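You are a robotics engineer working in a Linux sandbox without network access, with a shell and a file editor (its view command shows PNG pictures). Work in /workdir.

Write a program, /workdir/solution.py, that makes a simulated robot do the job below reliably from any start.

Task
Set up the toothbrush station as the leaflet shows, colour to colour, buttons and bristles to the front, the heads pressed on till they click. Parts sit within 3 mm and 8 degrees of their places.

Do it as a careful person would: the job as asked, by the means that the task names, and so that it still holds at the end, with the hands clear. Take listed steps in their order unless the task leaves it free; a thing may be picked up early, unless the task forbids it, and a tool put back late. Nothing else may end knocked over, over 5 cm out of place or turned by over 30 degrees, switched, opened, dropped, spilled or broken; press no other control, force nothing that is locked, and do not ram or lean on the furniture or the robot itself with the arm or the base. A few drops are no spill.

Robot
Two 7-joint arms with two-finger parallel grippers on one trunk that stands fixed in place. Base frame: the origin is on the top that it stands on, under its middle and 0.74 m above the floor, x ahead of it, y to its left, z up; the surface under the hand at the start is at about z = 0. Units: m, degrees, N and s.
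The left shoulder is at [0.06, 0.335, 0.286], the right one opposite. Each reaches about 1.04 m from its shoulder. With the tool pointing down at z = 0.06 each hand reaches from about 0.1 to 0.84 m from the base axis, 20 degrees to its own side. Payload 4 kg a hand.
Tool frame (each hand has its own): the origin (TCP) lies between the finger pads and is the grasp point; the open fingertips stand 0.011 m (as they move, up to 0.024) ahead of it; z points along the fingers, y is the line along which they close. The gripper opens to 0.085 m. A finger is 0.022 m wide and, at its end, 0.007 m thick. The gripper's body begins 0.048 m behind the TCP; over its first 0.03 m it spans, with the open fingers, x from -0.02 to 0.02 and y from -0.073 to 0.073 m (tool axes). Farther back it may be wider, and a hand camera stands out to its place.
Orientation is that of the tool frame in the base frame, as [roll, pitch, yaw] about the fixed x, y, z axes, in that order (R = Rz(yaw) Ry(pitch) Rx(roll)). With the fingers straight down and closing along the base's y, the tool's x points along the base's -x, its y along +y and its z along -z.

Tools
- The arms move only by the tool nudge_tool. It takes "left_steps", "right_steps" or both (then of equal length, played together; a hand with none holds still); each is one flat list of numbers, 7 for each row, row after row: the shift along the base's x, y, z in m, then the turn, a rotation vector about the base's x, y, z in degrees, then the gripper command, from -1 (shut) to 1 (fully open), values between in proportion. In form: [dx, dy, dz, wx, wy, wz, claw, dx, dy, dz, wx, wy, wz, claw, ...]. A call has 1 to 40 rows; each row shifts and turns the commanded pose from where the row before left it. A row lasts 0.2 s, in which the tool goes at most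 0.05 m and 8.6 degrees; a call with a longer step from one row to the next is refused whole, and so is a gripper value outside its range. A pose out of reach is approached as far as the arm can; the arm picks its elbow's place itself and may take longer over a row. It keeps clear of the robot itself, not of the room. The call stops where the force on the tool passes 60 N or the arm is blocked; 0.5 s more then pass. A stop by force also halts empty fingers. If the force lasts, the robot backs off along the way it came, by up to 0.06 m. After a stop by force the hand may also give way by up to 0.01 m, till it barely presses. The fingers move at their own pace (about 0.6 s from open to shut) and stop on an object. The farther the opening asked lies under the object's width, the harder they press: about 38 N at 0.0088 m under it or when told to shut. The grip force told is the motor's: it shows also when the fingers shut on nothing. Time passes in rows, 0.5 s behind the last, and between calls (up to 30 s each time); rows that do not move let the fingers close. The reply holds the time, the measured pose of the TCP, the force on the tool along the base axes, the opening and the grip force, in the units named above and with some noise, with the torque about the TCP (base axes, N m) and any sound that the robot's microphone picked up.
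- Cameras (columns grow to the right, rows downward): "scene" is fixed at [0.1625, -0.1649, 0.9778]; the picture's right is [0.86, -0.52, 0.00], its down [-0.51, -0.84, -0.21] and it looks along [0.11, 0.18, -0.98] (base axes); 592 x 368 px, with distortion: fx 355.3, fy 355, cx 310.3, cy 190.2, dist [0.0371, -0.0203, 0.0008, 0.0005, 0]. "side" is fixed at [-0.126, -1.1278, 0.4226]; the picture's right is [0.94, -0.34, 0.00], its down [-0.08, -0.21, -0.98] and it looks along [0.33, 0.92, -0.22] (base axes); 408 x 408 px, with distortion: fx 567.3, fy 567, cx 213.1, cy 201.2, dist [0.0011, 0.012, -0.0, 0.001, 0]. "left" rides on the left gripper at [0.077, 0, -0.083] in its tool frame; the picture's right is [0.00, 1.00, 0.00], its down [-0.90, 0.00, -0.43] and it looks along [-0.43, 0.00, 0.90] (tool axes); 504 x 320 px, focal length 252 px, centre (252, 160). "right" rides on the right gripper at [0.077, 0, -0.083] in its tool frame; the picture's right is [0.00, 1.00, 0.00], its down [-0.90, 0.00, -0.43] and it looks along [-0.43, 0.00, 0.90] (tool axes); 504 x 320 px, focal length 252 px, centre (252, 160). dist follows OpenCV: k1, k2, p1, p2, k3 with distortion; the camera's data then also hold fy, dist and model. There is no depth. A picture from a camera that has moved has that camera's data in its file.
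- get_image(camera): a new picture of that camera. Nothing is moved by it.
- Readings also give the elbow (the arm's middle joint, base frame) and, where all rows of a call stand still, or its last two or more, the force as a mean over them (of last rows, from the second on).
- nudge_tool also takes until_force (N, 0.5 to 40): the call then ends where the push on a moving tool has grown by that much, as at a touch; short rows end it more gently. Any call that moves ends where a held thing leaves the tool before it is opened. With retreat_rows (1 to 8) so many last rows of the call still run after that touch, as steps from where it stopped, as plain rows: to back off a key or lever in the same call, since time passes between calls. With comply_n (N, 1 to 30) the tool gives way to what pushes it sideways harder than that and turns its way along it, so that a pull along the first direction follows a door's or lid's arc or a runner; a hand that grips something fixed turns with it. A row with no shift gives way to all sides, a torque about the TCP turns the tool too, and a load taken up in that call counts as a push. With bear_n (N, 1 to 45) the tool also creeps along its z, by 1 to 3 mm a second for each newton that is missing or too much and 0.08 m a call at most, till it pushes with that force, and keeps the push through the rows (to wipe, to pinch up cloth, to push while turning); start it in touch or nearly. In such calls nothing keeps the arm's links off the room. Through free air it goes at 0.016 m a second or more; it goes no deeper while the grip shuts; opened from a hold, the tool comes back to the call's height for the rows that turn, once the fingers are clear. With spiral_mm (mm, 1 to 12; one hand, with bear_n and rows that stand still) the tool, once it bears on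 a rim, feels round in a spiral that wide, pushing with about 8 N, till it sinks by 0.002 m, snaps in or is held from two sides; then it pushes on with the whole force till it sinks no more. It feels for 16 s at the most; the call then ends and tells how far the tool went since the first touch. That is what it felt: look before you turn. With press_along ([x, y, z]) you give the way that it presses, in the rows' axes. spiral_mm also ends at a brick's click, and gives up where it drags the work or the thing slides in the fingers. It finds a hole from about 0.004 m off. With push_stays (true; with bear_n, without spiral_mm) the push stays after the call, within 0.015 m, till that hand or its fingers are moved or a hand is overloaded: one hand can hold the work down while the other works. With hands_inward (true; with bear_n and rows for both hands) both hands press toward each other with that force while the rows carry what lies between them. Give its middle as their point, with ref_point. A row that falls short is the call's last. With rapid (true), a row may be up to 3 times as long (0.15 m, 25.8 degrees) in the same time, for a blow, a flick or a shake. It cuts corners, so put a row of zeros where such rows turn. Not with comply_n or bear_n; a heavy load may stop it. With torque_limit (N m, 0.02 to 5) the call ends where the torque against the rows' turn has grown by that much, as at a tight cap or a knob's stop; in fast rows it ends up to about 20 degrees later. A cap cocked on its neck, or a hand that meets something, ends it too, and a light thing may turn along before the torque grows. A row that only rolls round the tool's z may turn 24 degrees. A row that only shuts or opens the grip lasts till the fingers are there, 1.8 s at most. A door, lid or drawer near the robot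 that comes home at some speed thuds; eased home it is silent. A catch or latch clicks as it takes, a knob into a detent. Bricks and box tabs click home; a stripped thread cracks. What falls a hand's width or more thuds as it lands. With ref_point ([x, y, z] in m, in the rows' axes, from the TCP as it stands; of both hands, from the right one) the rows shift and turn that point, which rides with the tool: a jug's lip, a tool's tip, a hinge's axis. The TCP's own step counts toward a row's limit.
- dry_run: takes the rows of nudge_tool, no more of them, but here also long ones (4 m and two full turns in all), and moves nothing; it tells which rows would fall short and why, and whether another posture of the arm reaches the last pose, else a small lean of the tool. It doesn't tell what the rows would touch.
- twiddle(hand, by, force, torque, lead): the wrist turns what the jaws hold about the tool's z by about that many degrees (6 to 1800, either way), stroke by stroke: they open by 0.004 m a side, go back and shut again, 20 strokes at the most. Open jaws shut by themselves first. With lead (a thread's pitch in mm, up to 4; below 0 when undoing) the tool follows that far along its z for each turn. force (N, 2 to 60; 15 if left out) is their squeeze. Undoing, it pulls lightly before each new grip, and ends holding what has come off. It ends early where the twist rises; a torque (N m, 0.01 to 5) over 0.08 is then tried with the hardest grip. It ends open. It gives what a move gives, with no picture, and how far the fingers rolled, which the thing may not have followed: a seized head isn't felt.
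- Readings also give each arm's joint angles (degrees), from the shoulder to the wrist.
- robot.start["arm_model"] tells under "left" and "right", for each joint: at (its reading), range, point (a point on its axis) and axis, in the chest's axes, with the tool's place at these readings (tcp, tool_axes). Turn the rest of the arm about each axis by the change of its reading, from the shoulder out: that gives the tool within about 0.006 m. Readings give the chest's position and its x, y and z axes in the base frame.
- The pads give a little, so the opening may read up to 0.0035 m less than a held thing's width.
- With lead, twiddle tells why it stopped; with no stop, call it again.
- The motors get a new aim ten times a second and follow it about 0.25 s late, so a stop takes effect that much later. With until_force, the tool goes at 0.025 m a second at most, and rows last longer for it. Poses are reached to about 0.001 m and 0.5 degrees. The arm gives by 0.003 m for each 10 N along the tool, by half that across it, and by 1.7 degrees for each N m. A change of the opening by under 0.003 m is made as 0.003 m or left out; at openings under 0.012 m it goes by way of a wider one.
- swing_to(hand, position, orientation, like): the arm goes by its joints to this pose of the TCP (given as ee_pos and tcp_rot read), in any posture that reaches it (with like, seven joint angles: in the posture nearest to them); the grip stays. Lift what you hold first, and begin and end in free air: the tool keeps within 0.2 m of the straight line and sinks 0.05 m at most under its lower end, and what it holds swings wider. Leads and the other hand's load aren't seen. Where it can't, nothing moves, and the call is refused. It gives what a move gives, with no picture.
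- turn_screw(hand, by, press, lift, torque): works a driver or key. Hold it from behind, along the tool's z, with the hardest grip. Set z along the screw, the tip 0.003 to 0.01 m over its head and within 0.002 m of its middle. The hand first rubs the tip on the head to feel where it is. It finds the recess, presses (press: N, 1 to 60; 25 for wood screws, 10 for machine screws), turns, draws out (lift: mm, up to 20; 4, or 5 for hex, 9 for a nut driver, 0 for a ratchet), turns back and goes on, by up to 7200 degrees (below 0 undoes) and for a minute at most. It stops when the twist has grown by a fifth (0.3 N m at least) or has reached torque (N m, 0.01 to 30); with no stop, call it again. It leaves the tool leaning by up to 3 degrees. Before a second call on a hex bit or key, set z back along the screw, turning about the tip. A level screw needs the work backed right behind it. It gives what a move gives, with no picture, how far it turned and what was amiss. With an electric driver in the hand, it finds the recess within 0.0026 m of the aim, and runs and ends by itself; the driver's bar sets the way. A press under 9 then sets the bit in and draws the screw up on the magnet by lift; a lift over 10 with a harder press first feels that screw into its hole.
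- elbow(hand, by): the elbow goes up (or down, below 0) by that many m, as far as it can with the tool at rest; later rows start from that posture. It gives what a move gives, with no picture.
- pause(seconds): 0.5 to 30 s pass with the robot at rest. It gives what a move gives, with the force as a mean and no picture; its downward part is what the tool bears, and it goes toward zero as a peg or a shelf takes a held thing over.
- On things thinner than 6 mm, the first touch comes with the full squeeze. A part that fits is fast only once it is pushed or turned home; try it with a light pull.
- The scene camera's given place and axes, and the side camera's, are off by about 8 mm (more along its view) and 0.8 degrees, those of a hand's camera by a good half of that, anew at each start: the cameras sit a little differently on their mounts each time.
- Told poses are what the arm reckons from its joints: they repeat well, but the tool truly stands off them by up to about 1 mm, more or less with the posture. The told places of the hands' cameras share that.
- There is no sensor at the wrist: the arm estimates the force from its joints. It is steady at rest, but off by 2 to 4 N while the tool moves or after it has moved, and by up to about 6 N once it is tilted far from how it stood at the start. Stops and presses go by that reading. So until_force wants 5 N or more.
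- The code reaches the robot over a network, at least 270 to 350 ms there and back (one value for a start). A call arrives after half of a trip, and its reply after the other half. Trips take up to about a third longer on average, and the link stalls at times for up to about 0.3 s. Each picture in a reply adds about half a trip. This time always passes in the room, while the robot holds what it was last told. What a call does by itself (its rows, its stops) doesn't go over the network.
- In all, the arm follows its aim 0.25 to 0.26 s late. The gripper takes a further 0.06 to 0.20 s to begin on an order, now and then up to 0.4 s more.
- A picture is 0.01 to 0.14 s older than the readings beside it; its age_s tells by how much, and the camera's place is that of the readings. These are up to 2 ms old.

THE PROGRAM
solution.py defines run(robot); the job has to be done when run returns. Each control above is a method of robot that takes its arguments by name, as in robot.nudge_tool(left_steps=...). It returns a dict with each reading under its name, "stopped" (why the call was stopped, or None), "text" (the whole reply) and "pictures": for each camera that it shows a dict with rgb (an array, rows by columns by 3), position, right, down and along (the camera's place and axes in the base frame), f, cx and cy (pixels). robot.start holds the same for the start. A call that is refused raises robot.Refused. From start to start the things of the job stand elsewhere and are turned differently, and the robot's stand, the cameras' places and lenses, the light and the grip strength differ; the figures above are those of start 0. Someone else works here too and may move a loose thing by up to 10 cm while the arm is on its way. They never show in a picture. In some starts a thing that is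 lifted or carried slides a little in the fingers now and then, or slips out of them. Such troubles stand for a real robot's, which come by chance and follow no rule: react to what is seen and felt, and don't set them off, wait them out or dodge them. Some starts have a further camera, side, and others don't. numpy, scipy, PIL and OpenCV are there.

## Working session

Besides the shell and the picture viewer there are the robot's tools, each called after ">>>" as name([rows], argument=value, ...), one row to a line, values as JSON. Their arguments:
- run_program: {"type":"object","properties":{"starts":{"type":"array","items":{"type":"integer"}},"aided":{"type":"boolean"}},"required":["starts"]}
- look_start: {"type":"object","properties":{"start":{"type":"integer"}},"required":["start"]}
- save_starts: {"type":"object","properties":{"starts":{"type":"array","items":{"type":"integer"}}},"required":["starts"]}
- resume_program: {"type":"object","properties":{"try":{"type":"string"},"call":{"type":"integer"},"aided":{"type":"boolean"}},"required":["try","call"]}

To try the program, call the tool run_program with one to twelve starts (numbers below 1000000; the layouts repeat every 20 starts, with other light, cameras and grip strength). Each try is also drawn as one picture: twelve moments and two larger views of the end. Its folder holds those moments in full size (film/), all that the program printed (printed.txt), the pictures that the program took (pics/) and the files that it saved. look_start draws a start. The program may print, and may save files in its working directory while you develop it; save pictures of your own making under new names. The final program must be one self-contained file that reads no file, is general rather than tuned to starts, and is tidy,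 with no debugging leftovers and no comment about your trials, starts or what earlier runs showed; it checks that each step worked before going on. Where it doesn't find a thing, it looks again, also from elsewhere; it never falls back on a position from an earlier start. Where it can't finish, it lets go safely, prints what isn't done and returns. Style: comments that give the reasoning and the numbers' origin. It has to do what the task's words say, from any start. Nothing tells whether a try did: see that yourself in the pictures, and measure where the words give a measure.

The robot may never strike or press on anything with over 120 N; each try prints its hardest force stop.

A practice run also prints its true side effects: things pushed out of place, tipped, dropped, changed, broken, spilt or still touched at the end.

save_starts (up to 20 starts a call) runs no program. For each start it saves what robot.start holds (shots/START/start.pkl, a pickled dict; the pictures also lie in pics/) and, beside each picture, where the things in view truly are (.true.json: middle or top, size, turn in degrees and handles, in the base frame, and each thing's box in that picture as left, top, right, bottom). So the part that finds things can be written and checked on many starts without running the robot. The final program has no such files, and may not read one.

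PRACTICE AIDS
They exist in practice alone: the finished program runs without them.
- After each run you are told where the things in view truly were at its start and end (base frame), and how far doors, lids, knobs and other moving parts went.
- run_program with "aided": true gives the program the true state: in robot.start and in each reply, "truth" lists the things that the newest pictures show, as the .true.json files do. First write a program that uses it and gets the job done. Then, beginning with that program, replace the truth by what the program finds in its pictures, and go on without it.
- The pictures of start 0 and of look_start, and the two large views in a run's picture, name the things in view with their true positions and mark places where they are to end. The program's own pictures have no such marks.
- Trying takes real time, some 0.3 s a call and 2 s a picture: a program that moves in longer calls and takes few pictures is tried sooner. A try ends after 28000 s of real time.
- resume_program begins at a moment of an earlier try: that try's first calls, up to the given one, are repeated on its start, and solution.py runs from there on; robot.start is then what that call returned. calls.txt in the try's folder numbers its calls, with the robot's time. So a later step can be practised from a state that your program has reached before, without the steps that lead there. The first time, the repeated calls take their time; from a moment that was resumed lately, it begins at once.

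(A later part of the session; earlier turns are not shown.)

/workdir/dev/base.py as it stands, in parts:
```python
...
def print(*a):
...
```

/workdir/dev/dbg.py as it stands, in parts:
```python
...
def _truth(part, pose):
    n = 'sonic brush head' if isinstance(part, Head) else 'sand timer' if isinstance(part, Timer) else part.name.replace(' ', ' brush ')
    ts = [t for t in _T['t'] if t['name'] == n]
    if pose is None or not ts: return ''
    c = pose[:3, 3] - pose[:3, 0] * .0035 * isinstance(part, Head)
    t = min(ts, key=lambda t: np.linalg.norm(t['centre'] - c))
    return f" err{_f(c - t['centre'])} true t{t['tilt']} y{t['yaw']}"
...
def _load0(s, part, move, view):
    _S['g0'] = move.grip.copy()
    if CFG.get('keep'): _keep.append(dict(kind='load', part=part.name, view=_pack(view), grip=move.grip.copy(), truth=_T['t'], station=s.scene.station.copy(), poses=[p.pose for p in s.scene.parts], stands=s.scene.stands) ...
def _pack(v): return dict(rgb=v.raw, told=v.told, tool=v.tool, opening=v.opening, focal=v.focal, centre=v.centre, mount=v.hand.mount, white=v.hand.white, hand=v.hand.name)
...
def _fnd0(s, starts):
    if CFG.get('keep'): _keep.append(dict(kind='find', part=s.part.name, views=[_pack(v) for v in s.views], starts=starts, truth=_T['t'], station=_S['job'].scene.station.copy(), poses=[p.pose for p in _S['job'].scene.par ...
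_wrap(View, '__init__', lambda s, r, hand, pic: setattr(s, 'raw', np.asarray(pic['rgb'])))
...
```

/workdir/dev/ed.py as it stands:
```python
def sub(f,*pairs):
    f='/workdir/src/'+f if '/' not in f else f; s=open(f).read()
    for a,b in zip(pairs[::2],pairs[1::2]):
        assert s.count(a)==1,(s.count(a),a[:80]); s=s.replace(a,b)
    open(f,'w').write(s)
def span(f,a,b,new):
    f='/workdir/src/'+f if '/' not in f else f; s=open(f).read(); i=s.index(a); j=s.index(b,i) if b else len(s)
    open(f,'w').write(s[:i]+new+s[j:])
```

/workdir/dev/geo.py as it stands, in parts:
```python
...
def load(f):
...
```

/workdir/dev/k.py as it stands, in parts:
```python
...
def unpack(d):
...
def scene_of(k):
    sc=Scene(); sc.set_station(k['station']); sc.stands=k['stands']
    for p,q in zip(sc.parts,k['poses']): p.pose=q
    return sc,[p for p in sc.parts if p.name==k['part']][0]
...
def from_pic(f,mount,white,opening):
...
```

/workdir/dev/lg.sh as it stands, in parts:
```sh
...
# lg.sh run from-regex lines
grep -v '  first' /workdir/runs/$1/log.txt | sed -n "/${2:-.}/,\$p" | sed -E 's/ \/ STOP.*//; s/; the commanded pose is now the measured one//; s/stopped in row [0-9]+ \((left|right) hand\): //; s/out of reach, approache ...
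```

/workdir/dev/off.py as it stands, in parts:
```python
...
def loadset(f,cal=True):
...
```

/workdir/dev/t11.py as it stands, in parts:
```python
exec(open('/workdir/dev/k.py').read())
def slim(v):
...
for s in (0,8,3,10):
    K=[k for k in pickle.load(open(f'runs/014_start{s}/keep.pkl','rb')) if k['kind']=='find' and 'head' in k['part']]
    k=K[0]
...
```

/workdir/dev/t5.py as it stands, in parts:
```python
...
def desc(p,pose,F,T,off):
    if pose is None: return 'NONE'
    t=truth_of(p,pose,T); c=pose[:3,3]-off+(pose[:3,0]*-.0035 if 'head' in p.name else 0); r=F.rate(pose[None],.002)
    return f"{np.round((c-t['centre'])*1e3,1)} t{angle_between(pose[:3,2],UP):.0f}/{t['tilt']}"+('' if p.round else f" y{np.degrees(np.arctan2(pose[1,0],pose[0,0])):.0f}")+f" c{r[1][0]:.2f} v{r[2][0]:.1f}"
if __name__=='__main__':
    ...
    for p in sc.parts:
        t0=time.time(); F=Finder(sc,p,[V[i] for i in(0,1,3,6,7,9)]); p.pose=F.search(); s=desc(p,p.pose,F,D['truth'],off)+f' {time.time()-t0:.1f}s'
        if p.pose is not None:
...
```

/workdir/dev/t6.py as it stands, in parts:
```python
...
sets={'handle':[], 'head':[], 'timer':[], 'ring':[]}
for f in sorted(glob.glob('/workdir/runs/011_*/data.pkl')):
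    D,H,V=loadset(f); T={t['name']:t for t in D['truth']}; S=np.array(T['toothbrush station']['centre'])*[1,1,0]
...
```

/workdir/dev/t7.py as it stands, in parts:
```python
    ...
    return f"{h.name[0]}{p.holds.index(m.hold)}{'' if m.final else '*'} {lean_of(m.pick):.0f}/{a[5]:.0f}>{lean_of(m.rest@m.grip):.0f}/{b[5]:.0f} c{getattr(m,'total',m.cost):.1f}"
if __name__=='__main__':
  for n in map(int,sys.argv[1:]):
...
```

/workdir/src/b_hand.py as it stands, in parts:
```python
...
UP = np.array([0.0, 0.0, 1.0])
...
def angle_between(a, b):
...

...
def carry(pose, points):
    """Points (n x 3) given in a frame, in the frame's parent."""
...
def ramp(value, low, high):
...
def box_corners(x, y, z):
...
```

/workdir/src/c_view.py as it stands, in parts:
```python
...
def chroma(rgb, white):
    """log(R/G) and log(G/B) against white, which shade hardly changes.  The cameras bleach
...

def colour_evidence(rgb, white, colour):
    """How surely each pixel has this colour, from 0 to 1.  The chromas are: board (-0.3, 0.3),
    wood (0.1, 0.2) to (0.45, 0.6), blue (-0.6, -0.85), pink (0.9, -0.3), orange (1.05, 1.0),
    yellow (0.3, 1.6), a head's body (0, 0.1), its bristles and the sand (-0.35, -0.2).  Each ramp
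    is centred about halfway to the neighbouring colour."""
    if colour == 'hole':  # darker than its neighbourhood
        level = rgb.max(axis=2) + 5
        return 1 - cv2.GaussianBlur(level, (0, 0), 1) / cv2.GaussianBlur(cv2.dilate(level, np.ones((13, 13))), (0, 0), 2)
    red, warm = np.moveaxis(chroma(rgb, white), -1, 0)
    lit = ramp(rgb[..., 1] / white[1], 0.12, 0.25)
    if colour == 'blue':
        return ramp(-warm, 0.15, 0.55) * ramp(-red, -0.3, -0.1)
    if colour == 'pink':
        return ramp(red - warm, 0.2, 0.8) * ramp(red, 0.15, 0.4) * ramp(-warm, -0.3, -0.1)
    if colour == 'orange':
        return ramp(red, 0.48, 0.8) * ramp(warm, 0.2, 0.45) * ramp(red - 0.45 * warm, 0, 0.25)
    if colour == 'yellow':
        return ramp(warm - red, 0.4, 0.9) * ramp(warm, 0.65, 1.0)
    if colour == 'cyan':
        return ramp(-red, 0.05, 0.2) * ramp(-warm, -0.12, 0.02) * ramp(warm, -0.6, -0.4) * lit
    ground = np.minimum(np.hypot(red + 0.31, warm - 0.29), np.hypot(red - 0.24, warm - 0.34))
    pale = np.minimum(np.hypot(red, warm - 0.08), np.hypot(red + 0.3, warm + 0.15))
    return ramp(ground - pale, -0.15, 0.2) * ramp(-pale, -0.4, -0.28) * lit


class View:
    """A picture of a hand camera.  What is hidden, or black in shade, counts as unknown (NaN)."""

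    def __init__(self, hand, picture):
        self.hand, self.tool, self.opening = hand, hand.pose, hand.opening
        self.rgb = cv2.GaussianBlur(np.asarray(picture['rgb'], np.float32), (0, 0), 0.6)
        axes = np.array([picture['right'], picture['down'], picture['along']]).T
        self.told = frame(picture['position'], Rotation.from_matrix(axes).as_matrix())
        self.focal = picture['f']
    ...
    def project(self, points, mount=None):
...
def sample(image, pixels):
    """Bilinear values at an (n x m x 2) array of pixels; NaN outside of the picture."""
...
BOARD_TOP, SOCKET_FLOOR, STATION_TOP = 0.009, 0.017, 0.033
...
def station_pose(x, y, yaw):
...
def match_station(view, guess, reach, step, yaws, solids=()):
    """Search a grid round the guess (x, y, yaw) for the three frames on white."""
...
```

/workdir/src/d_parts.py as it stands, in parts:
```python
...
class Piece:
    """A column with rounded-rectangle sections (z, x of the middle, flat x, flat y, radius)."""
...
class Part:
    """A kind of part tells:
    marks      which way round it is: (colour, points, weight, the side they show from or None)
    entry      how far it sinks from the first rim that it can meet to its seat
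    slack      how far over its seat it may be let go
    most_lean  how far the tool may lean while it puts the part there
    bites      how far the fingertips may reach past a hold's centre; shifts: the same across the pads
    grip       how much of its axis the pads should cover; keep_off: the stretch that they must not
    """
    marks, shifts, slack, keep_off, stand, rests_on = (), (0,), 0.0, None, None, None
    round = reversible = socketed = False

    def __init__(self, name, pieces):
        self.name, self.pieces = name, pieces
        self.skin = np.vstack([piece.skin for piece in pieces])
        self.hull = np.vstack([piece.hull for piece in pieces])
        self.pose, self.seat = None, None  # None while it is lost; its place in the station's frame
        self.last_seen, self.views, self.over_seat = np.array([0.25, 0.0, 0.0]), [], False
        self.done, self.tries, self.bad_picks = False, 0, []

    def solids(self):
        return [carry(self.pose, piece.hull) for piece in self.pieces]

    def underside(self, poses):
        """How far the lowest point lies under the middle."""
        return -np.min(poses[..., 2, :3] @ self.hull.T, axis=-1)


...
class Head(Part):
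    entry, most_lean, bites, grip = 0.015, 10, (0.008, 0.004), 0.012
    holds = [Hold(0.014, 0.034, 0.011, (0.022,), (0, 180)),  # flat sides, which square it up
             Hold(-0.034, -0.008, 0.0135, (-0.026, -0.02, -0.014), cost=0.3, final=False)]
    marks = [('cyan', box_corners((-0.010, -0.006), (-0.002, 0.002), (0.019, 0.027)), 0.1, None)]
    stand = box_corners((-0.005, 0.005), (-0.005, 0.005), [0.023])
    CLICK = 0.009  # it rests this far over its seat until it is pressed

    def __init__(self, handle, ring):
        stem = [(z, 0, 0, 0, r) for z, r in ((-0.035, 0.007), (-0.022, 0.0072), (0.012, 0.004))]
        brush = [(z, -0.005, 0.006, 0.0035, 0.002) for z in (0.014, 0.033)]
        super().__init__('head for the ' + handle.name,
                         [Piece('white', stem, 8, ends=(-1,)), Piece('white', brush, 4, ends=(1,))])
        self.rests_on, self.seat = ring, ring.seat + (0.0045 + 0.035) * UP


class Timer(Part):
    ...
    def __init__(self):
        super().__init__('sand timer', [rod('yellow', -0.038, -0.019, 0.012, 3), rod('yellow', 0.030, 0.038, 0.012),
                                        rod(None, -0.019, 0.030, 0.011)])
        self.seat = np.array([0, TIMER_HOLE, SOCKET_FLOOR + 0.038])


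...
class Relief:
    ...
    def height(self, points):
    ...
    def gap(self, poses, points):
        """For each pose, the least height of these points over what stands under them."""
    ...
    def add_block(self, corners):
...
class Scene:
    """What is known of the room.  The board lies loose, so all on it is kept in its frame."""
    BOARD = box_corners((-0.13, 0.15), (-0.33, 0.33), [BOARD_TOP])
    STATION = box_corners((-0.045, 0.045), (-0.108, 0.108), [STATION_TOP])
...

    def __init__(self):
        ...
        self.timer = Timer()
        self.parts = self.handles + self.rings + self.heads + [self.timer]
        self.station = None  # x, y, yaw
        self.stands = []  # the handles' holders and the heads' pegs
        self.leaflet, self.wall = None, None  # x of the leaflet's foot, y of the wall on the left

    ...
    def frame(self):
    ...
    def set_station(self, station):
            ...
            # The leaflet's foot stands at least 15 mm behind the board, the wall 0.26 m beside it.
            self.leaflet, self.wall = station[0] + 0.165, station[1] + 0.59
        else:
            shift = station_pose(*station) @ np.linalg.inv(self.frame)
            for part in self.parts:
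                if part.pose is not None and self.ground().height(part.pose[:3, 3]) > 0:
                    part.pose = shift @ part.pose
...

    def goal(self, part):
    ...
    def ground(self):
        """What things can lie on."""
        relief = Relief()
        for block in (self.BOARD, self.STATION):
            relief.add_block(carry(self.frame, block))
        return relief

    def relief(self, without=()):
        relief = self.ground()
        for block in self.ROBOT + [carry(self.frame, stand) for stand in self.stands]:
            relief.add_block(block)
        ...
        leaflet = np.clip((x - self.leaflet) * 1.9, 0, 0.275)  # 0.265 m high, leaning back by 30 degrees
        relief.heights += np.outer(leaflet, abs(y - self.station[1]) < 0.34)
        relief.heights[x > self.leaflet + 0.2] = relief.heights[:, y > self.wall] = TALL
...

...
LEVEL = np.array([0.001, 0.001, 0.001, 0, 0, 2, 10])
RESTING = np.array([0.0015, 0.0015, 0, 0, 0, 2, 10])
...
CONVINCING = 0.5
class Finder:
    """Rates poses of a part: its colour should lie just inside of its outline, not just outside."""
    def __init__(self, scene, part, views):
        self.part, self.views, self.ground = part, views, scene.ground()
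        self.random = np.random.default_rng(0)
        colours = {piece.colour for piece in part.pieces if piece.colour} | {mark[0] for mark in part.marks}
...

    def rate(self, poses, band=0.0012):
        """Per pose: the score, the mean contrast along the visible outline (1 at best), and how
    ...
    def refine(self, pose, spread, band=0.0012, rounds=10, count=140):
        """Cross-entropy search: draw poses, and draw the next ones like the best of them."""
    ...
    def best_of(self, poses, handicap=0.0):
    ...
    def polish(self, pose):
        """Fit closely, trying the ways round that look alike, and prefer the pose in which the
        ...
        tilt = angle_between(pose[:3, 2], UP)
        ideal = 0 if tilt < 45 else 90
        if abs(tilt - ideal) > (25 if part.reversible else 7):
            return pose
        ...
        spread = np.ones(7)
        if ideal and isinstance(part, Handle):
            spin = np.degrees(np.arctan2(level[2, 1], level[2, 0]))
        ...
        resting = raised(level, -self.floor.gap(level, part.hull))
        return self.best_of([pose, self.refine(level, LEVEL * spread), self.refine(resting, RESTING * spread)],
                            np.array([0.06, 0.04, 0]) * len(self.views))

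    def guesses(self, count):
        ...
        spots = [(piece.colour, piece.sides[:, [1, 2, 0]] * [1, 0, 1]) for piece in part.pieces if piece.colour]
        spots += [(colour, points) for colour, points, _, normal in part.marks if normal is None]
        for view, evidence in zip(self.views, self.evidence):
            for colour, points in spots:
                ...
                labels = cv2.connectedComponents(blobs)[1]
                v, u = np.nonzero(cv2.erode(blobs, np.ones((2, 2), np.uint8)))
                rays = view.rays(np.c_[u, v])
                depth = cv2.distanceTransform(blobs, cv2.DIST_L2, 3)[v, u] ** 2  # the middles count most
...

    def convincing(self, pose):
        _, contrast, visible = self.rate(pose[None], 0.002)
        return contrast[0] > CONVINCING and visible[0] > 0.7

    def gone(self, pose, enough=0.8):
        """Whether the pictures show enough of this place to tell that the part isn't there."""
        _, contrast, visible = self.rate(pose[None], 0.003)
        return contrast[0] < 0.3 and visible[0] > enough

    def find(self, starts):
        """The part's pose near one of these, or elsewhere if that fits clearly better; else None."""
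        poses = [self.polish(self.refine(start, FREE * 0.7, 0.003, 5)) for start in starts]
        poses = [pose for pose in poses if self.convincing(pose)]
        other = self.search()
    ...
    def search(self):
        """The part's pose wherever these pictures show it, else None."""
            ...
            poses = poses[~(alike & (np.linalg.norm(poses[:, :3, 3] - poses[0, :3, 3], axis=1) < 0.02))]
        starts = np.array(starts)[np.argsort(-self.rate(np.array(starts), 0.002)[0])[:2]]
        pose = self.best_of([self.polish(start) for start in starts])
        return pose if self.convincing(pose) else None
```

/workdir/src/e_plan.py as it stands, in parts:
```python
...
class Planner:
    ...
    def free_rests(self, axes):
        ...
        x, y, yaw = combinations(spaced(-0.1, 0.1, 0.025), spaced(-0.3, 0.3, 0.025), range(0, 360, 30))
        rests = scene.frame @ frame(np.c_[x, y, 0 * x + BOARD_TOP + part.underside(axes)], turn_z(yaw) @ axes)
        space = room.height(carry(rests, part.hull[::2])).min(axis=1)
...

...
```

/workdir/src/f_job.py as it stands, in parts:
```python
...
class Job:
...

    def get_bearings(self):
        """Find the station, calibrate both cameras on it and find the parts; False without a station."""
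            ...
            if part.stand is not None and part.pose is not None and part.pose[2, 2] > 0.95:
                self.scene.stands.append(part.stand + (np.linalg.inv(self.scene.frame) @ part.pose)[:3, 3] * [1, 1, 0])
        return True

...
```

```bash
cd /workdir; cp -r src dev/src_014; python3 - <<'E'
exec(open('dev/ed.py').read())
span('c_view.py','def colour_evidence','class View:','''def oddness(rgb, white):
    """How much each pixel stands out from its surroundings.  A median over twice a head's width
    keeps the borders between large areas and wipes out all that is slim."""
    around = cv2.medianBlur(rgb.astype(np.uint8), 45).astype(np.float32)
    tint = np.linalg.norm(chroma(rgb, white) - chroma(around, white), axis=-1)
    return ramp(np.hypot(tint, 0.4 * np.log((rgb[..., 1] + 12) / (around[..., 1] + 12))), 0.08, 0.25)


def colour_evidence(rgb, white, colour):
    """How surely each pixel has this colour, from 0 to 1.  The chromas are: board (-0.3, 0.3),
    wood (0.1, 0.2) to (0.45, 0.6), blue (-0.6, -0.85), pink (0.9, -0.3), orange (1.05, 1.0),
    yellow (0.3, 1.6), bristles and sand (-0.35, -0.2).  Each ramp is centred about halfway to the
    neighbouring colour."""
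    if colour == 'hole':  # darker than its neighbourhood
        level = rgb.max(axis=2) + 5
        return 1 - cv2.GaussianBlur(level, (0, 0), 1) / cv2.GaussianBlur(cv2.dilate(level, np.ones((13, 13))), (0, 0), 2)
    red, warm = np.moveaxis(chroma(rgb, white), -1, 0)
    lit = ramp(rgb[..., 1] / white[1], 0.12, 0.25)
    if colour == 'blue':
        return ramp(-warm, 0.15, 0.55) * ramp(-red, -0.3, -0.1)
    if colour == 'pink':
        return ramp(red - warm, 0.2, 0.8) * ramp(red, 0.15, 0.4) * ramp(-warm, -0.3, -0.1)
    if colour == 'orange':
        return ramp(red, 0.48, 0.8) * ramp(warm, 0.2, 0.45) * ramp(red - 0.45 * warm, 0, 0.25)
    if colour == 'yellow':
        return ramp(warm - red, 0.4, 0.9) * ramp(warm, 0.65, 1.0)
    if colour == 'cyan':
        return ramp(-red, 0.05, 0.2) * ramp(-warm, -0.12, 0.02) * ramp(warm, -0.6, -0.4) * lit * oddness(rgb, white)
    if colour == 'white':
        return ramp(-np.hypot(red, warm - 0.05), -0.4, -0.25) * lit
    # A head is 'pale': in shade it takes on the wood's tint, but it is slim, and neither green nor gaudy.
    pale = ramp(np.hypot(red + 0.31, warm - 0.29), 0.12, 0.26) * ramp(-np.hypot(red - 0.05, warm - 0.1), -0.6, -0.45)
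    return cv2.morphologyEx((pale * oddness(rgb, white)).astype(np.float32), cv2.MORPH_OPEN, np.ones((3, 3)))


''')
sub('d_parts.py',"[Piece('white', stem, 8, ends=(-1,)), Piece('white', brush, 4, ends=(1,))]","[Piece('pale', stem, 8, ends=(-1,)), Piece('pale', brush, 4, ends=(1,))]",
"    marks = [('cyan', box_corners((-0.010, -0.006), (-0.002, 0.002), (0.019, 0.027)), 0.1, None)]\n",
"    clue = 'cyan', box_corners((-0.011, -0.008, -0.005), (-0.003, 0, 0.003), (0.017, 0.023, 0.029))  # the bristles\n    marks = [(*clue, 0.2, None)]\n",
"    marks, shifts, slack, keep_off, stand, rests_on = (), (0,), 0.0, None, None, None\n",
"    marks, shifts, slack = (), (0,), 0.0\n    clue = keep_off = stand = rests_on = None\n",
"    entry      how far it sinks","    clue       what gives it away if its own colour is a common one: (colour, points)\n    entry      how far it sinks",
# board frame
'''    """What is known of the room.  The board lies loose, so all on it is kept in its frame."""''','''    """What is known of the room.  The station stands loose on the board and may be shifted."""''',
'''        self.station = None  # x, y, yaw
''','''        self.station = None  # x, y, yaw
        self.board = None  # its frame is the station's at the start
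''',
'''            self.leaflet, self.wall = station[0] + 0.165, station[1] + 0.59
''','''            self.board, self.leaflet, self.wall = station_pose(*station), station[0] + 0.165, station[1] + 0.59
''',
"self.ground().height(part.pose[:3, 3]) > 0:","self.ground().height(part.pose[:3, 3]) > BOARD_TOP + 0.001:",
'''        for block in (self.BOARD, self.STATION):
            relief.add_block(carry(self.frame, block))
''','''        relief.add_block(carry(self.board, self.BOARD))
        relief.add_block(carry(self.frame, self.STATION))
''',
"self.ROBOT + [carry(self.frame, stand) for stand in self.stands]:","self.ROBOT + self.stands:",
"abs(y - self.station[1]) < 0.34","abs(y - self.board[1, 3]) < 0.34",
"        self.part, self.views, self.ground = part, views, scene.ground()\n","        self.part, self.views, self.ground, self.goal = part, views, scene.ground(), scene.goal(part)\n",
'''        return self.best_of([pose, self.refine(level, LEVEL * spread), self.refine(resting, RESTING * spread)],
                            np.array([0.06, 0.04, 0]) * len(self.views))
''','''        # A ring can only lean on something by more than those 25 degrees.
        return self.best_of([pose, self.refine(level, LEVEL * spread), self.refine(resting, RESTING * spread)],
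                            np.array([np.inf if part.reversible else 0.06, 0.04, 0]) * len(self.views))
''',
"        ideal = 0 if tilt < 45 else 90\n","        ideal = 90 * round(tilt / 90)\n",
"(25 if part.reversible else 7)","(24 if part.reversible else 7)","those 25 degrees","those 24 degrees",
"        if ideal and isinstance(part, Handle):","        if ideal == 90 and isinstance(part, Handle):",
'''        spots += [(colour, points) for colour, points, _, normal in part.marks if normal is None]
''','''        spots = [part.clue] if part.clue else spots
''',
"                v, u = np.nonzero(cv2.erode(blobs, np.ones((2, 2), np.uint8)))\n","                v, u = np.nonzero(blobs if part.clue else cv2.erode(blobs, np.ones((2, 2), np.uint8)))\n",
)
span('d_parts.py','    def convincing','    def gone','''    def convincing(self, pose):
        """Whether the part shows well at this pose and could be at rest there, on the ground or on
        its shaft.  That rules out its picture on the leaflet."""
        part, place = self.part, pose[:3, 3]
        _, contrast, visible = self.rate(pose[None], 0.002)
        borne = self.ground.gap(pose, part.hull) < 0.004 or np.linalg.norm(place - self.goal[:3, 3]) < 0.015
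        revealed = part.clue is None or any(
            np.nan_to_num(sample(evidence[part.clue[0]], view.project(carry(pose[None], part.clue[1])))).mean() > 0.1
            for view, evidence in zip(self.views, self.evidence))
        return (contrast[0] > CONVINCING and visible[0] > 0.7 and borne and revealed and
                place[0] > 0 and self.cover.height(place) < 0.05)

''')
sub('d_parts.py','''        starts = np.array(starts)[np.argsort(-self.rate(np.array(starts), 0.002)[0])[:2]]
        pose = self.best_of([self.polish(start) for start in starts])
        return pose if self.convincing(pose) else None
''','''        starts = np.array(starts)[np.argsort(-self.rate(np.array(starts), 0.002)[0])[:3]]
        poses = [pose for pose in map(self.polish, starts) if self.convincing(pose)]
        return self.best_of(poses) if poses else None
''')
sub('f_job.py',"self.scene.stands.append(part.stand + (np.linalg.inv(self.scene.frame) @ part.pose)[:3, 3] * [1, 1, 0])","self.scene.stands.append(part.stand + part.pose[:3, 3] * [1, 1, 0])")
sub('e_plan.py',"rests = scene.frame @ frame(np.c_[x, y, 0 * x","rests = scene.board @ frame(np.c_[x, y, 0 * x")
sub('/workdir/dev/k.py',"sc.stands=k['stands']","sc.stands=k['stands'] if 'board' in k else [carry(sc.frame,s) for s in k['stands']]\n    if 'board' in k: sc.board=k['board']")
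sub('/workdir/dev/dbg.py',"stands=s.scene.stands))","stands=s.scene.stands, board=s.scene.board))","stands=_S['job'].scene.stands))","stands=_S['job'].scene.stands, board=_S['job'].scene.board))")
E
cat > dev/t12.py <<'E'
# first sightings
exec(open('/workdir/dev/k.py').read())
import re
def tname(p): return 'sonic brush head' if 'head' in p.name else 'sand timer' if 'timer' in p.name else p.name.replace(' ',' brush ')
def desc(p,pose,F,T,off=0):
    if pose is None: return 'NONE'
    ts=[t for t in T if t['name']==tname(p)]
    c=pose[:3,3]-off+(pose[:3,0]*-.0035 if 'head' in p.name else 0); r=F.rate(pose[None],.002)
    t=min(ts,key=lambda t:np.linalg.norm(np.array(t['centre'])-c)) if ts else dict(centre=c*0,tilt=-1,yaw=0)
    cl='' if not p.clue else ' b'+'/'.join('%.2f'%np.nan_to_num(sample(e['cyan'],v.project(carry(pose[None],p.clue[1])))).mean() for v,e in zip(F.views,F.evidence))
    return f"{np.round((c-t['centre'])*1e3,1)} t{angle_between(pose[:3,2],UP):.0f}/{t['tilt']}"+('' if p.round else f" y{np.degrees(np.arctan2(pose[1,0],pose[0,0])):.0f}/{t['yaw']+90:.0f}")+f" c{r[1][0]:.2f} v{r[2][0]:.1f}"+cl
def all_truth(s):
    T={}
    for f in glob.glob(f'/workdir/shots/{s%20}/pics/*.true.json')+glob.glob(f'/workdir/shots/{s%20}/*.true.json'):
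        j=json.load(open(f)); j=j['things'] if isinstance(j,dict) else j
        for t in j: T[t['name'],tuple(t['centre'])]=t
    return list(T.values())
def first_sets():
    for f in sorted(glob.glob('/workdir/runs/011_*/data.pkl')):
        D,H,V=loadset(f); yield f[14:-9],[V[i] for i in(0,1,3,6,7,9)],(H['left'].station+H['right'].station)/2,D['truth']
    for d in sorted(glob.glob('/workdir/runs/014_*')):
        l=[x for x in open(d+'/log.txt') if 'bearings' in x][0]; st,ml,wl,mr,wr=[np.array(x.split(),float) for x in re.findall(r'\[([^\]]*)\]',l)]
        fs=[f[:-5] for f in sorted(glob.glob(d+'/pics/*.json')) if not re.search('000_|true',f)][:12]
        yield d[14:],[from_pic(fs[i],*((mr/1e3,wr) if i<6 else (ml/1e3,wl)),.085) for i in (0,1,2,4,6,7,8,10)],st,all_truth(int(d.split('start')[1]))
if __name__=='__main__':
  for n,(name,V,st,T) in enumerate(first_sets()):
    if n%2!=int(sys.argv[1]): continue
    sc=Scene(); sc.set_station(st); print(name,'station',[round(match_station(v,st,.004,.001,(0,))[0],2) for v in V])
    for p in sc.parts:
        t0=time.time(); F=Finder(sc,p,V); p.pose=F.search(); s=desc(p,p.pose,F,T)
        e=999 if p.pose is None else np.abs(np.array(s[1:s.index(']')].split(),float)).max()
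        if 'head' in p.name or e>2.5: print('  ',p.name[:8],s,f'{time.time()-t0:.1f}s',flush=True)
E
ls shots/0 shots/0/pics | head -20; (OMP_NUM_THREADS=1 python3 dev/t12.py 0 > /tmp/a0 2>&1 & OMP_NUM_THREADS=1 python3 dev/t12.py 1 > /tmp/a1 2>&1; wait); cat /tmp/a0 /tmp/a1
```

```text
shots/0:
pics
start.pkl

shots/0/pics:
000_left.json
000_left.png
000_left.true.json
000_right.json
000_right.png
000_right.true.json
000_scene.json
000_scene.png
000_scene.true.json
000_side.json
000_side.png
000_side.true.json
011_start10 station [np.float32(0.17), np.float32(0.8), np.float32(0.7), np.float32(0.47), np.float32(0.68), np.float32(0.92)]
   head for [ 0.3 -0.   0. ] t0/0 y4/0 c0.79 v2.6 b0.00/0.00/0.56/0.00/0.86/0.00 4.8s
   head for [-0.2 -0.3 -0. ] t0/0 y-0/0 c0.70 v3.0 b0.00/0.23/0.27/0.47/0.00/0.00 4.1s
   head for [0.  0.2 0. ] t0/0 y-0/0 c0.74 v2.0 b0.00/0.00/0.38/0.00/0.77/0.00 4.3s
011_start19 station [np.float32(0.8), np.float32(0.56), np.float32(0.87), np.float32(0.87), np.float32(0.82), np.float32(0.88)]
   head for [-0.7 -0.9 -0. ] t0/0 y-1/0 c0.89 v2.9 b0.00/0.00/0.49/0.83/0.81/0.00 5.3s
   head for [-0.9 -0.7  0. ] t0/0 y-2/0 c0.89 v3.0 b0.00/0.24/0.35/0.86/0.00/0.00 5.8s
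   head for [-0.1 -0.9 -0. ] t0/0 y-8/0 c0.88 v2.4 b0.00/0.00/0.36/0.88/0.00/0.00 6.5s
011_start3 station [np.float32(0.72), np.float32(0.84), np.float32(0.82), np.float32(0.67), np.float32(0.88), np.float32(0.97)]
   head for [ 0.6 -0.9  0. ] t0/0 y0/0 c0.79 v4.0 b0.00/0.50/0.75/0.81/0.85/0.00 5.0s
   head for [ 0.3 -0.7  0. ] t0/0 y3/0 c0.83 v3.2 b0.00/0.59/0.85/0.71/0.97/0.00 5.0s
   head for [ 0.6 -1.1  0. ] t0/0 y-2/0 c0.80 v3.2 b0.00/0.48/0.63/0.90/0.66/0.00 4.4s
011_start7 station [np.float32(0.5), np.float32(0.62), np.float32(0.74), np.float32(0.46), np.float32(0.57), np.float32(0.64)]
   head for [-0.2 -0.1 -0. ] t0/0 y-1/0 c0.83 v3.0 b0.00/0.00/0.38/0.58/0.75/0.00 6.1s
   head for [ 0.4 -0.  -0. ] t0/0 y-11/0 c0.79 v2.4 b0.00/0.00/0.24/0.92/0.00/0.00 6.3s
   head for [-0.2  0.1  0. ] t0/0 y-6/0 c0.82 v2.0 b0.00/0.02/0.28/0.81/0.00/0.00 4.9s
014_start0 station [np.float32(0.94), np.float32(0.87), np.float32(0.94), np.float32(0.85), np.float32(0.6), np.float32(0.74), np.float32(0.9), np.float32(0.77)]
   head for [-0.5  0.4 -0. ] t0/0 y-4/0 c0.79 v6.4 b0.97/0.61/0.85/0.01/0.00/0.37/0.15/0.86 7.2s
   head for [-0.5  0.4  0. ] t0/0 y2/0 c0.74 v3.4 b1.00/0.47/0.00/0.00/0.00/0.00/0.00/0.86 6.3s
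   head for [ 0.3  0.5 -0. ] t0/0 y11/0 c0.77 v1.8 b0.99/0.37/0.00/0.00/0.00/0.00/0.00/0.00 7.1s
014_start3 station [np.float32(0.82), np.float32(0.93), np.float32(0.93), np.float32(0.8), np.float32(0.75), np.float32(0.87), np.float32(0.91), np.float32(0.95)]
   blue rin [ 3.  -1.   1.7] t30/0 c0.91 v2.3 2.6s
   head for [ 0.4 -0.4 -0. ] t0/0 y-3/0 c0.79 v6.7 b0.61/0.93/0.99/0.14/0.00/0.65/0.14/0.87 6.3s
   head for [ 0.5 -0.4 -0. ] t0/0 y1/0 c0.81 v4.1 b0.83/0.85/0.00/0.00/0.00/0.46/0.00/0.90 6.3s
   head for [ 0.5 -0.7  0. ] t0/0 y1/0 c0.74 v2.9 b0.99/0.74/0.00/0.00/0.00/0.50/0.00/0.00 6.4s
011_start12 station [np.float32(0.6), np.float32(0.6), np.float32(0.64), np.float32(0.5), np.float32(0.5), np.float32(0.69)]
   head for [ 1.9 -0.9 -0. ] t0/0 y-2/0 c0.75 v2.8 b0.00/0.00/0.62/0.60/0.71/0.00 5.4s
   head for [ 1.9 -0.8 -0. ] t0/0 y-9/0 c0.80 v2.5 b0.00/0.00/0.38/0.83/0.00/0.00 6.3s
   head for [ 3.8 -0.7 -0.5] t9/0 y173/0 c0.76 v2.4 b0.00/0.06/0.51/0.87/0.00/0.00 5.6s
011_start26 station [np.float32(0.29), np.float32(0.69), np.float32(0.77), np.float32(0.8), np.float32(0.93), np.float32(0.68)]
   head for [-2.1  0.1 -0. ] t0/0 y-0/0 c0.82 v2.6 b0.00/0.01/0.78/0.86/0.00/0.00 5.1s
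   head for [ 0.3 -0.7 -0. ] t0/0 y-8/0 c0.76 v3.0 b0.00/0.00/0.43/0.90/0.44/0.00 5.0s
   head for [ 0.1 -0.2 -0. ] t0/0 y-5/0 c0.78 v2.2 b0.00/0.00/0.48/0.98/0.47/0.00 5.3s
011_start31 station [np.float32(0.79), np.float32(0.86), np.float32(0.83), np.float32(0.73), np.float32(0.76), np.float32(0.79)]
   blue rin [ 1.4 -2.7  3. ] t51/0 c0.82 v3.0 1.4s
   head for [-0.7 -2.1  0. ] t0/0 y-4/0 c0.80 v3.7 b0.00/0.20/0.53/0.56/0.03/0.00 4.4s
   head for [-0.  -2.2 -0. ] t0/0 y0/0 c0.80 v2.2 b0.00/0.40/0.83/0.00/0.97/0.00 4.0s
   head for [-1.  -2.6 -0. ] t0/0 y-5/0 c0.75 v2.9 b0.00/0.15/0.30/0.71/0.00/0.00 5.1s
011_start8 station [np.float32(0.76), np.float32(0.77), np.float32(0.82), np.float32(0.98), np.float32(0.9), np.float32(0.9)]
   head for [ 0.2  0.3 -0. ] t0/0 y-14/0 c0.79 v3.4 b0.00/0.27/0.34/0.59/0.58/0.00 5.3s
   head for [0.8 0.1 0. ] t0/0 y-2/0 c0.77 v2.9 b0.00/0.29/0.31/0.92/0.00/0.00 5.5s
   head for [ 0.6 -0.7 -0. ] t0/0 y2/0 c0.78 v2.6 b0.00/0.00/0.36/0.95/0.49/0.00 5.2s
014_start10 station [np.float32(0.47), np.float32(0.93), np.float32(0.95), np.float32(0.81), np.float32(0.69), np.float32(0.82), np.float32(0.86), np.float32(0.76)]
   head for [0.7 0.3 0. ] t0/0 y-5/0 c0.72 v6.9 b0.66/0.97/0.99/0.00/0.00/0.57/0.00/0.85 7.4s
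   head for [0.8 0.7 0. ] t0/0 y10/0 c0.76 v3.8 b0.63/0.90/0.00/0.00/0.00/0.48/0.00/0.53 7.1s
   head for [ 0.8  0.2 -0. ] t0/0 y4/0 c0.75 v3.0 b0.86/0.78/0.00/0.00/0.00/0.19/0.00/0.00 7.8s
014_start8 station [np.float32(0.99), np.float32(0.91), np.float32(0.98), np.float32(0.95), np.float32(0.81), np.float32(0.95), np.float32(0.98), np.float32(0.93)]
   head for [ 0.  -1.2 -0. ] t0/0 y1/0 c0.73 v6.5 b0.97/0.77/1.00/0.31/0.00/0.66/0.11/0.62 5.6s
   head for [ 0.6 -0.9  0. ] t0/0 y12/0 c0.68 v4.1 b1.00/0.53/0.00/0.00/0.00/0.55/0.00/0.76 6.5s
   head for [-0.2 -1.2 -0. ] t0/0 y8/0 c0.68 v2.3 b0.99/0.41/0.00/0.00/0.00/0.00/0.00/0.00 7.1s
```

```bash
cd /workdir; python3 - <<'E'
exec(open('dev/ed.py').read())
sub('d_parts.py',"part.clue[1])))).mean() > 0.1","part.clue[1])))).mean() > 0.25")
E
cat > dev/t13.py <<'E'
exec(open('/workdir/dev/t12.py').read().split("if __name__")[0])
n=0
for s in (0,8,3,10):
    K=[k for k in pickle.load(open(f'runs/014_start{s}/keep.pkl','rb')) if k['kind']=='find' and 'head' in k['part']]
    for i,k in enumerate(K):
        n+=1
        if n%4!=int(sys.argv[1]): continue
        sc,p=scene_of(k); V=[unpack(d) for d in k['views']]
        for h in sc.heads: h.pose=None
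        out=[]
        for h in sc.heads+[None]:
            if h is None:
                h=Head(sc.handles[0],sc.rings[0]); sc.parts.append(h)
            F=Finder(sc,h,V); h.pose=F.search()
            if h.pose is None: break
            d=desc(h,h.pose,F,k['truth']); e=np.abs(np.array(d[1:d.index(']')].split(),float)).max()
            out.append(('' if e<2.5 else '**'+str((h.pose[:3,3]*1e3).round()))+d if e>=2.5 or h.pose[2,2]<.99 else 'ok%d'%(h.pose[2,3]*1e3))
        print(s,i,len([t for t in k['truth'] if 'head' in t['name']]),' | '.join(out),flush=True)
E
(OMP_NUM_THREADS=1 python3 dev/t13.py 0 > /tmp/a0 2>&1 & OMP_NUM_THREADS=1 python3 dev/t13.py 2 > /tmp/a1 2>&1; wait); cat /tmp/a0 /tmp/a1 | cut -c1-250
```

```text
0 3 3 ok43
0 7 3 
8 1 3 **[ 365. -247.   44.][-0.8 -3.1 -0. ] t0/0 y15/0 c0.77 v2.0 b0.57/0.51 | **[ 298. -118.   40.][-63.6 129.4  -0.9] t90/0 y-92/0 c0.56 v1.6 b1.00/0.53 | **[ 363. -307.   44.][-2.2 -2.7  0. ] t0/0 y17/0 c0.66 v1.4 b0.00/0.38 | **[303.  80.  44.][ 
8 5 3 [ 2.4 -0.8  0.7] t102/97 y143/-2 c0.56 v1.6 b0.87/0.17
8 9 3 [0.3 1.5 1.4] t83/84 y22/71 c0.98 v2.0 b0.63/0.22
8 13 3 ok44 | ok43
8 17 3 ok44
8 21 3 [-0.8  1.   0.4] t90/91 y-116/-15 c0.89 v1.7 b0.80/0.55
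8 25 3 [-0.   1.3  0.8] t90/91 y-51/51 c0.91 v1.9 b0.54/0.54
8 29 3 
8 33 3 [ 0.7 -0.4  2. ] t81/91 y-126/-33 c0.95 v0.9 b0.84/0.00 | **[ 285. -106.   45.][38.  85.4 28.8] t79/91 y-100/-33 c0.55 v1.2 b0.96/0.00
8 37 3 **[288. 259.  26.][ 2.1  2.7 -1.3] t90/87 y17/-52 c0.90 v1.0 b0.00/0.40
8 41 3 
3 3 3 ok43 | **[229.   6.  65.][ -18.    15.1 -119.7] t38/0 y-96/1 c0.53 v1.1 b0.00/0.95 | **[ 346. -391.   15.][  31.1 -137.5  -27.6] t107/0 y23/0 c0.59 v1.0 b0.00/0.61 | **[199. -41.  69.][ -50.8  -37.4 -118.1] t32/0 y44/1 c0.61 v1.3 b0.61/0.00
3 7 3 
3 11 3 **[ 315. -202.   43.][ 0.4 -4.6 -0.9] t8/0 y-49/0 c0.63 v1.0 b0.43/0.00 | **[ 336. -427.   18.][  20.3 -172.1  -27.1] t108/0 y1/0 c0.87 v1.0 b0.49/0.00
3 15 3 ok43 | **[  80. -135.   27.][-233.6  122.2  -19.2] t125/0 y-51/0 c0.51 v1.2 b0.00/0.99
3 19 3 
3 23 3 
10 3 3 ok44 | ok44
10 7 3 ok44 | ok44
10 11 3 **[206. -45.  24.][ 1.5 -4.6 10.1] t74/94 y28/32 c0.74 v1.6 b0.08/0.35
10 15 3 ok44 | [1.5 1.1 1. ] t98/94 y-128/55 c0.69 v1.8 b0.70/0.20
10 19 3 
0 1 3 ok43 | ok44
0 5 3 
0 9 3 
8 3 3 **[ 365. -248.   44.][-0.1 -2.6 -0. ] t0/0 y-10/0 c0.87 v2.0 b0.66/0.25 | **[ 300. -118.   40.][-62.2 129.3  -1. ] t90/0 y-93/0 c0.55 v1.6 b0.56/0.95
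8 7 3 [ 0.5 -0.7  1.3] t96/94 y-75/90 c0.90 v1.8 b0.94/0.20
8 11 3 ok43 | ok45
8 15 3 [-1.  -0.9  2.3] t90/91 y-4/254 c0.96 v1.9 b0.29/0.24 | ok43
8 19 3 [ 0.8 -0.4  0.5] t90/91 y-151/-49 c0.90 v1.7 b0.83/0.16 | ok44
8 23 3 [0.3 0.8 0.4] t90/91 y-76/26 c0.93 v1.9 b0.60/0.56
8 27 3 [1.  1.7 2.1] t97/91 y-129/-28 c0.58 v1.9 b0.97/0.61
8 31 3 ok45 | [0.9 0.7 0.6] t90/91 y-135/-33 c0.98 v1.1 b0.00/0.58
8 35 3 
8 39 3 
3 1 3 ok43 | **[260. -65.  45.][-52.9 129.   -2. ] t78/0 y61/0 c0.52 v1.6 b0.99/0.86 | **[288.  -9.  40.][  37.5   -3.4 -146.1] t90/1 y5/0 c0.54 v1.1 b0.00/0.72 | ok43
3 5 3 ok43 | ok43
3 9 3 
3 13 3 ok44 | ok44
3 17 3 
3 21 3 
10 1 3 ok44 | ok43
10 5 3 ok44 | **[ 361. -230.   20.][ -4.1 -24.3 -22.4] t82/0 y-14/0 c0.84 v1.0 b0.00/0.37
10 9 3 ok44 | ok44
10 13 3 
10 17 3 
10 21 3 ok43 | [-0.2 -1.7  2.1] t98/94 y-167/53 c0.82 v1.5 b0.36/0.10
```

```bash
cd /workdir; cat > dev/t14.py <<'E'
exec(open('/workdir/dev/k.py').read())
ims=[]
for s,i,j in ((8,1,0),(3,1,0),(3,15,1),(8,33,0)):
    K=[k for k in pickle.load(open(f'runs/014_start{s}/keep.pkl','rb')) if k['kind']=='find' and 'head' in k['part']]
    v=unpack(K[i]['views'][j]); e=np.nan_to_num(v.evidence('cyan')); m=e>.5; print(v.hand.white, np.percentile(v.rgb[m],[10,50,90],axis=0).round().tolist())
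    ims.append(np.hstack([v.raw[...,::-1],np.dstack([e*255]*3).astype(np.uint8)]))
cv2.imwrite('dev/m.png',np.vstack(ims))
E
OMP_NUM_THREADS=1 python3 dev/t14.py
```

```text
[212.74 200.5  185.93] [[99.0, 110.0, 120.0], [254.0, 252.0, 240.0], [255.0, 255.0, 254.0]]
[252.77 236.3  229.64] [[110.0, 120.0, 142.0], [254.0, 251.0, 245.0], [255.0, 255.0, 254.0]]
[252.77 236.3  229.64] [[38.0, 49.0, 59.0], [86.0, 99.0, 106.0], [153.0, 168.0, 173.0]]
[212.74 200.5  185.93] [[84.0, 101.0, 107.0], [254.0, 249.0, 237.0], [255.0, 255.0, 253.0]]
```

View /workdir/dev/m.png

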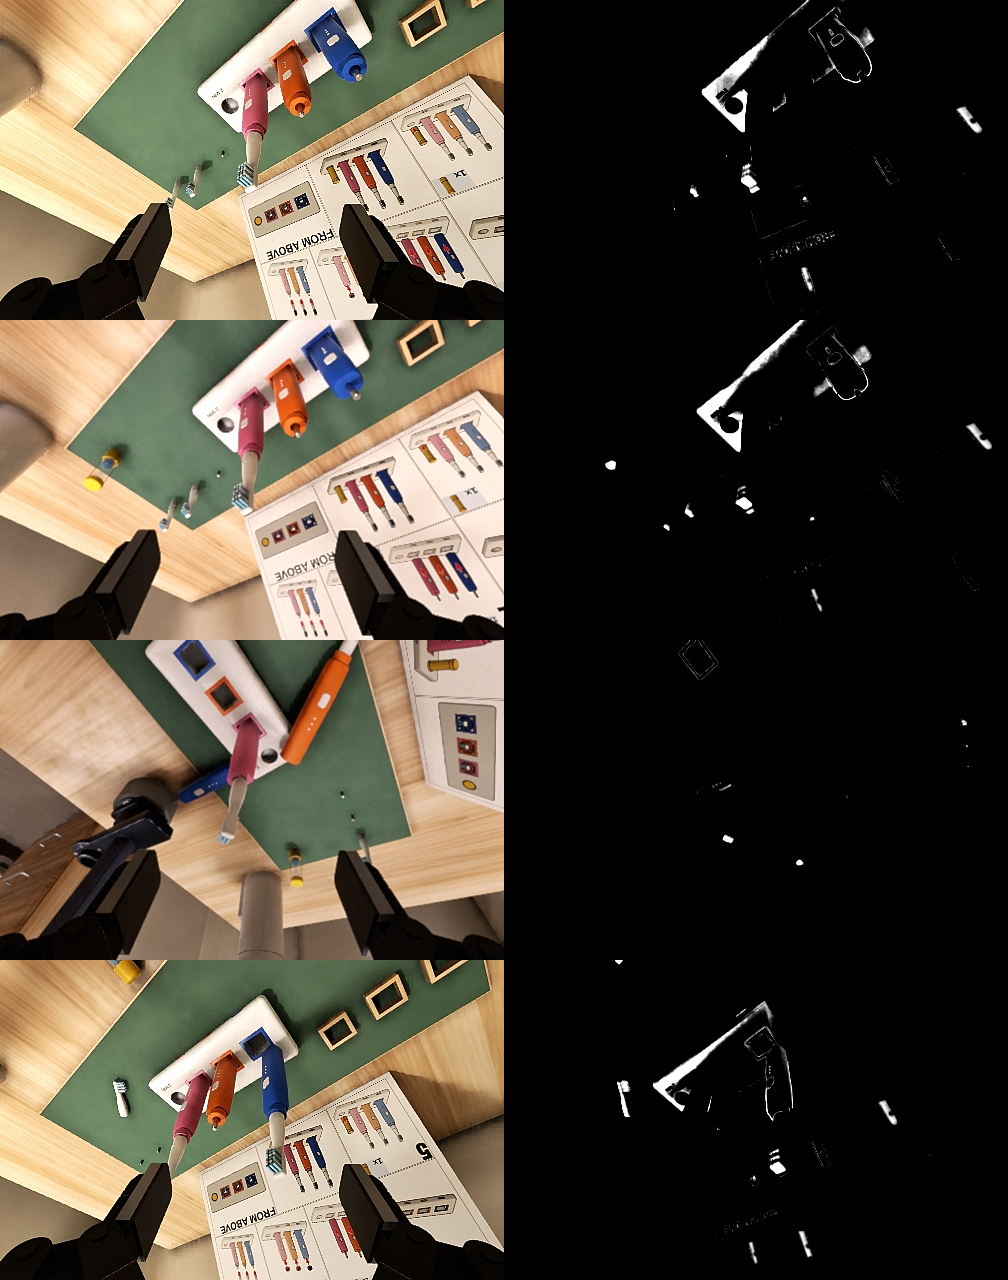

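```bash
cd /workdir; python3 - <<'E'
exec(open('dev/ed.py').read())
sub('c_view.py','''        return ramp(-red, 0.05, 0.2) * ramp(-warm, -0.12, 0.02) * ramp(warm, -0.6, -0.4) * lit * oddness(rgb, white)
''','''        cyan = ramp(-red, 0.05, 0.2) * ramp(-warm, -0.12, 0.02) * ramp(warm, -0.6, -0.4) * lit
        return cyan * oddness(rgb, white) * ramp(-rgb[..., 0], -225, -205)  # overexposed white looks cool, too
''')
sub('/workdir/dev/t13.py',"        for h in sc.heads: h.pose=None\n","""        on=[t for t in k['truth'] if 'head' in t['name'] and t['centre'][2]>.15]
        for h in sc.heads: h.pose=None
        for t in on:
            h=Head(sc.handles[0],sc.rings[0]); h.pose=frame(np.array(t['centre'])+[.0035,0,0]); sc.parts.append(h)
""")
E
(OMP_NUM_THREADS=1 python3 dev/t13.py 0 > /tmp/a0 2>&1 & OMP_NUM_THREADS=1 python3 dev/t13.py 2 > /tmp/a1 2>&1; wait); cat /tmp/a0 /tmp/a1 | grep -F '**' | cut -c1-250
```

```text
8 1 3 ok43 | **[ 363. -308.   44.][-2.1 -3.1 -0. ] t0/0 y10/0 c0.68 v1.5 b0.00/0.38
8 33 3 **[ 241. -163.   43.][-4.  24.9 25.6] t147/91 y-171/-33 c0.98 v0.8 b0.72/0.00
8 37 3 **[275. 275.  36.][-10.   16.6   9.9] t48/87 y64/-52 c0.78 v1.1 b0.00/0.38
3 3 3 ok43 | **[ 345. -392.   18.][  29.9 -137.6  -27.7] t104/0 y10/0 c0.70 v0.8 b0.00/0.62
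3 11 3 **[ 315. -202.   43.][ 0.4 -4.6 -0.9] t8/0 y-49/0 c0.63 v1.0 b0.43/0.00 | **[ 336. -427.   18.][  20.3 -172.1  -27.1] t108/0 y1/0 c0.87 v1.0 b0.49/0.00
10 11 3 **[206. -45.  24.][ 1.5 -4.6 10.1] t74/94 y28/32 c0.74 v1.6 b0.08/0.35
10 19 3 **[252. -97.  14.][-0.9 -2.5  0.4] t90/94 y-39/53 c0.71 v1.6 b0.37/0.22
8 3 3 **[ 365. -248.   44.][-0.1 -2.6 -0. ] t0/0 y-10/0 c0.87 v2.0 b0.66/0.25
10 5 3 ok43 | **[ 361. -231.   19.][ -4.2 -25.2 -23.3] t82/0 y-15/0 c0.84 v1.0 b0.00/0.37
```

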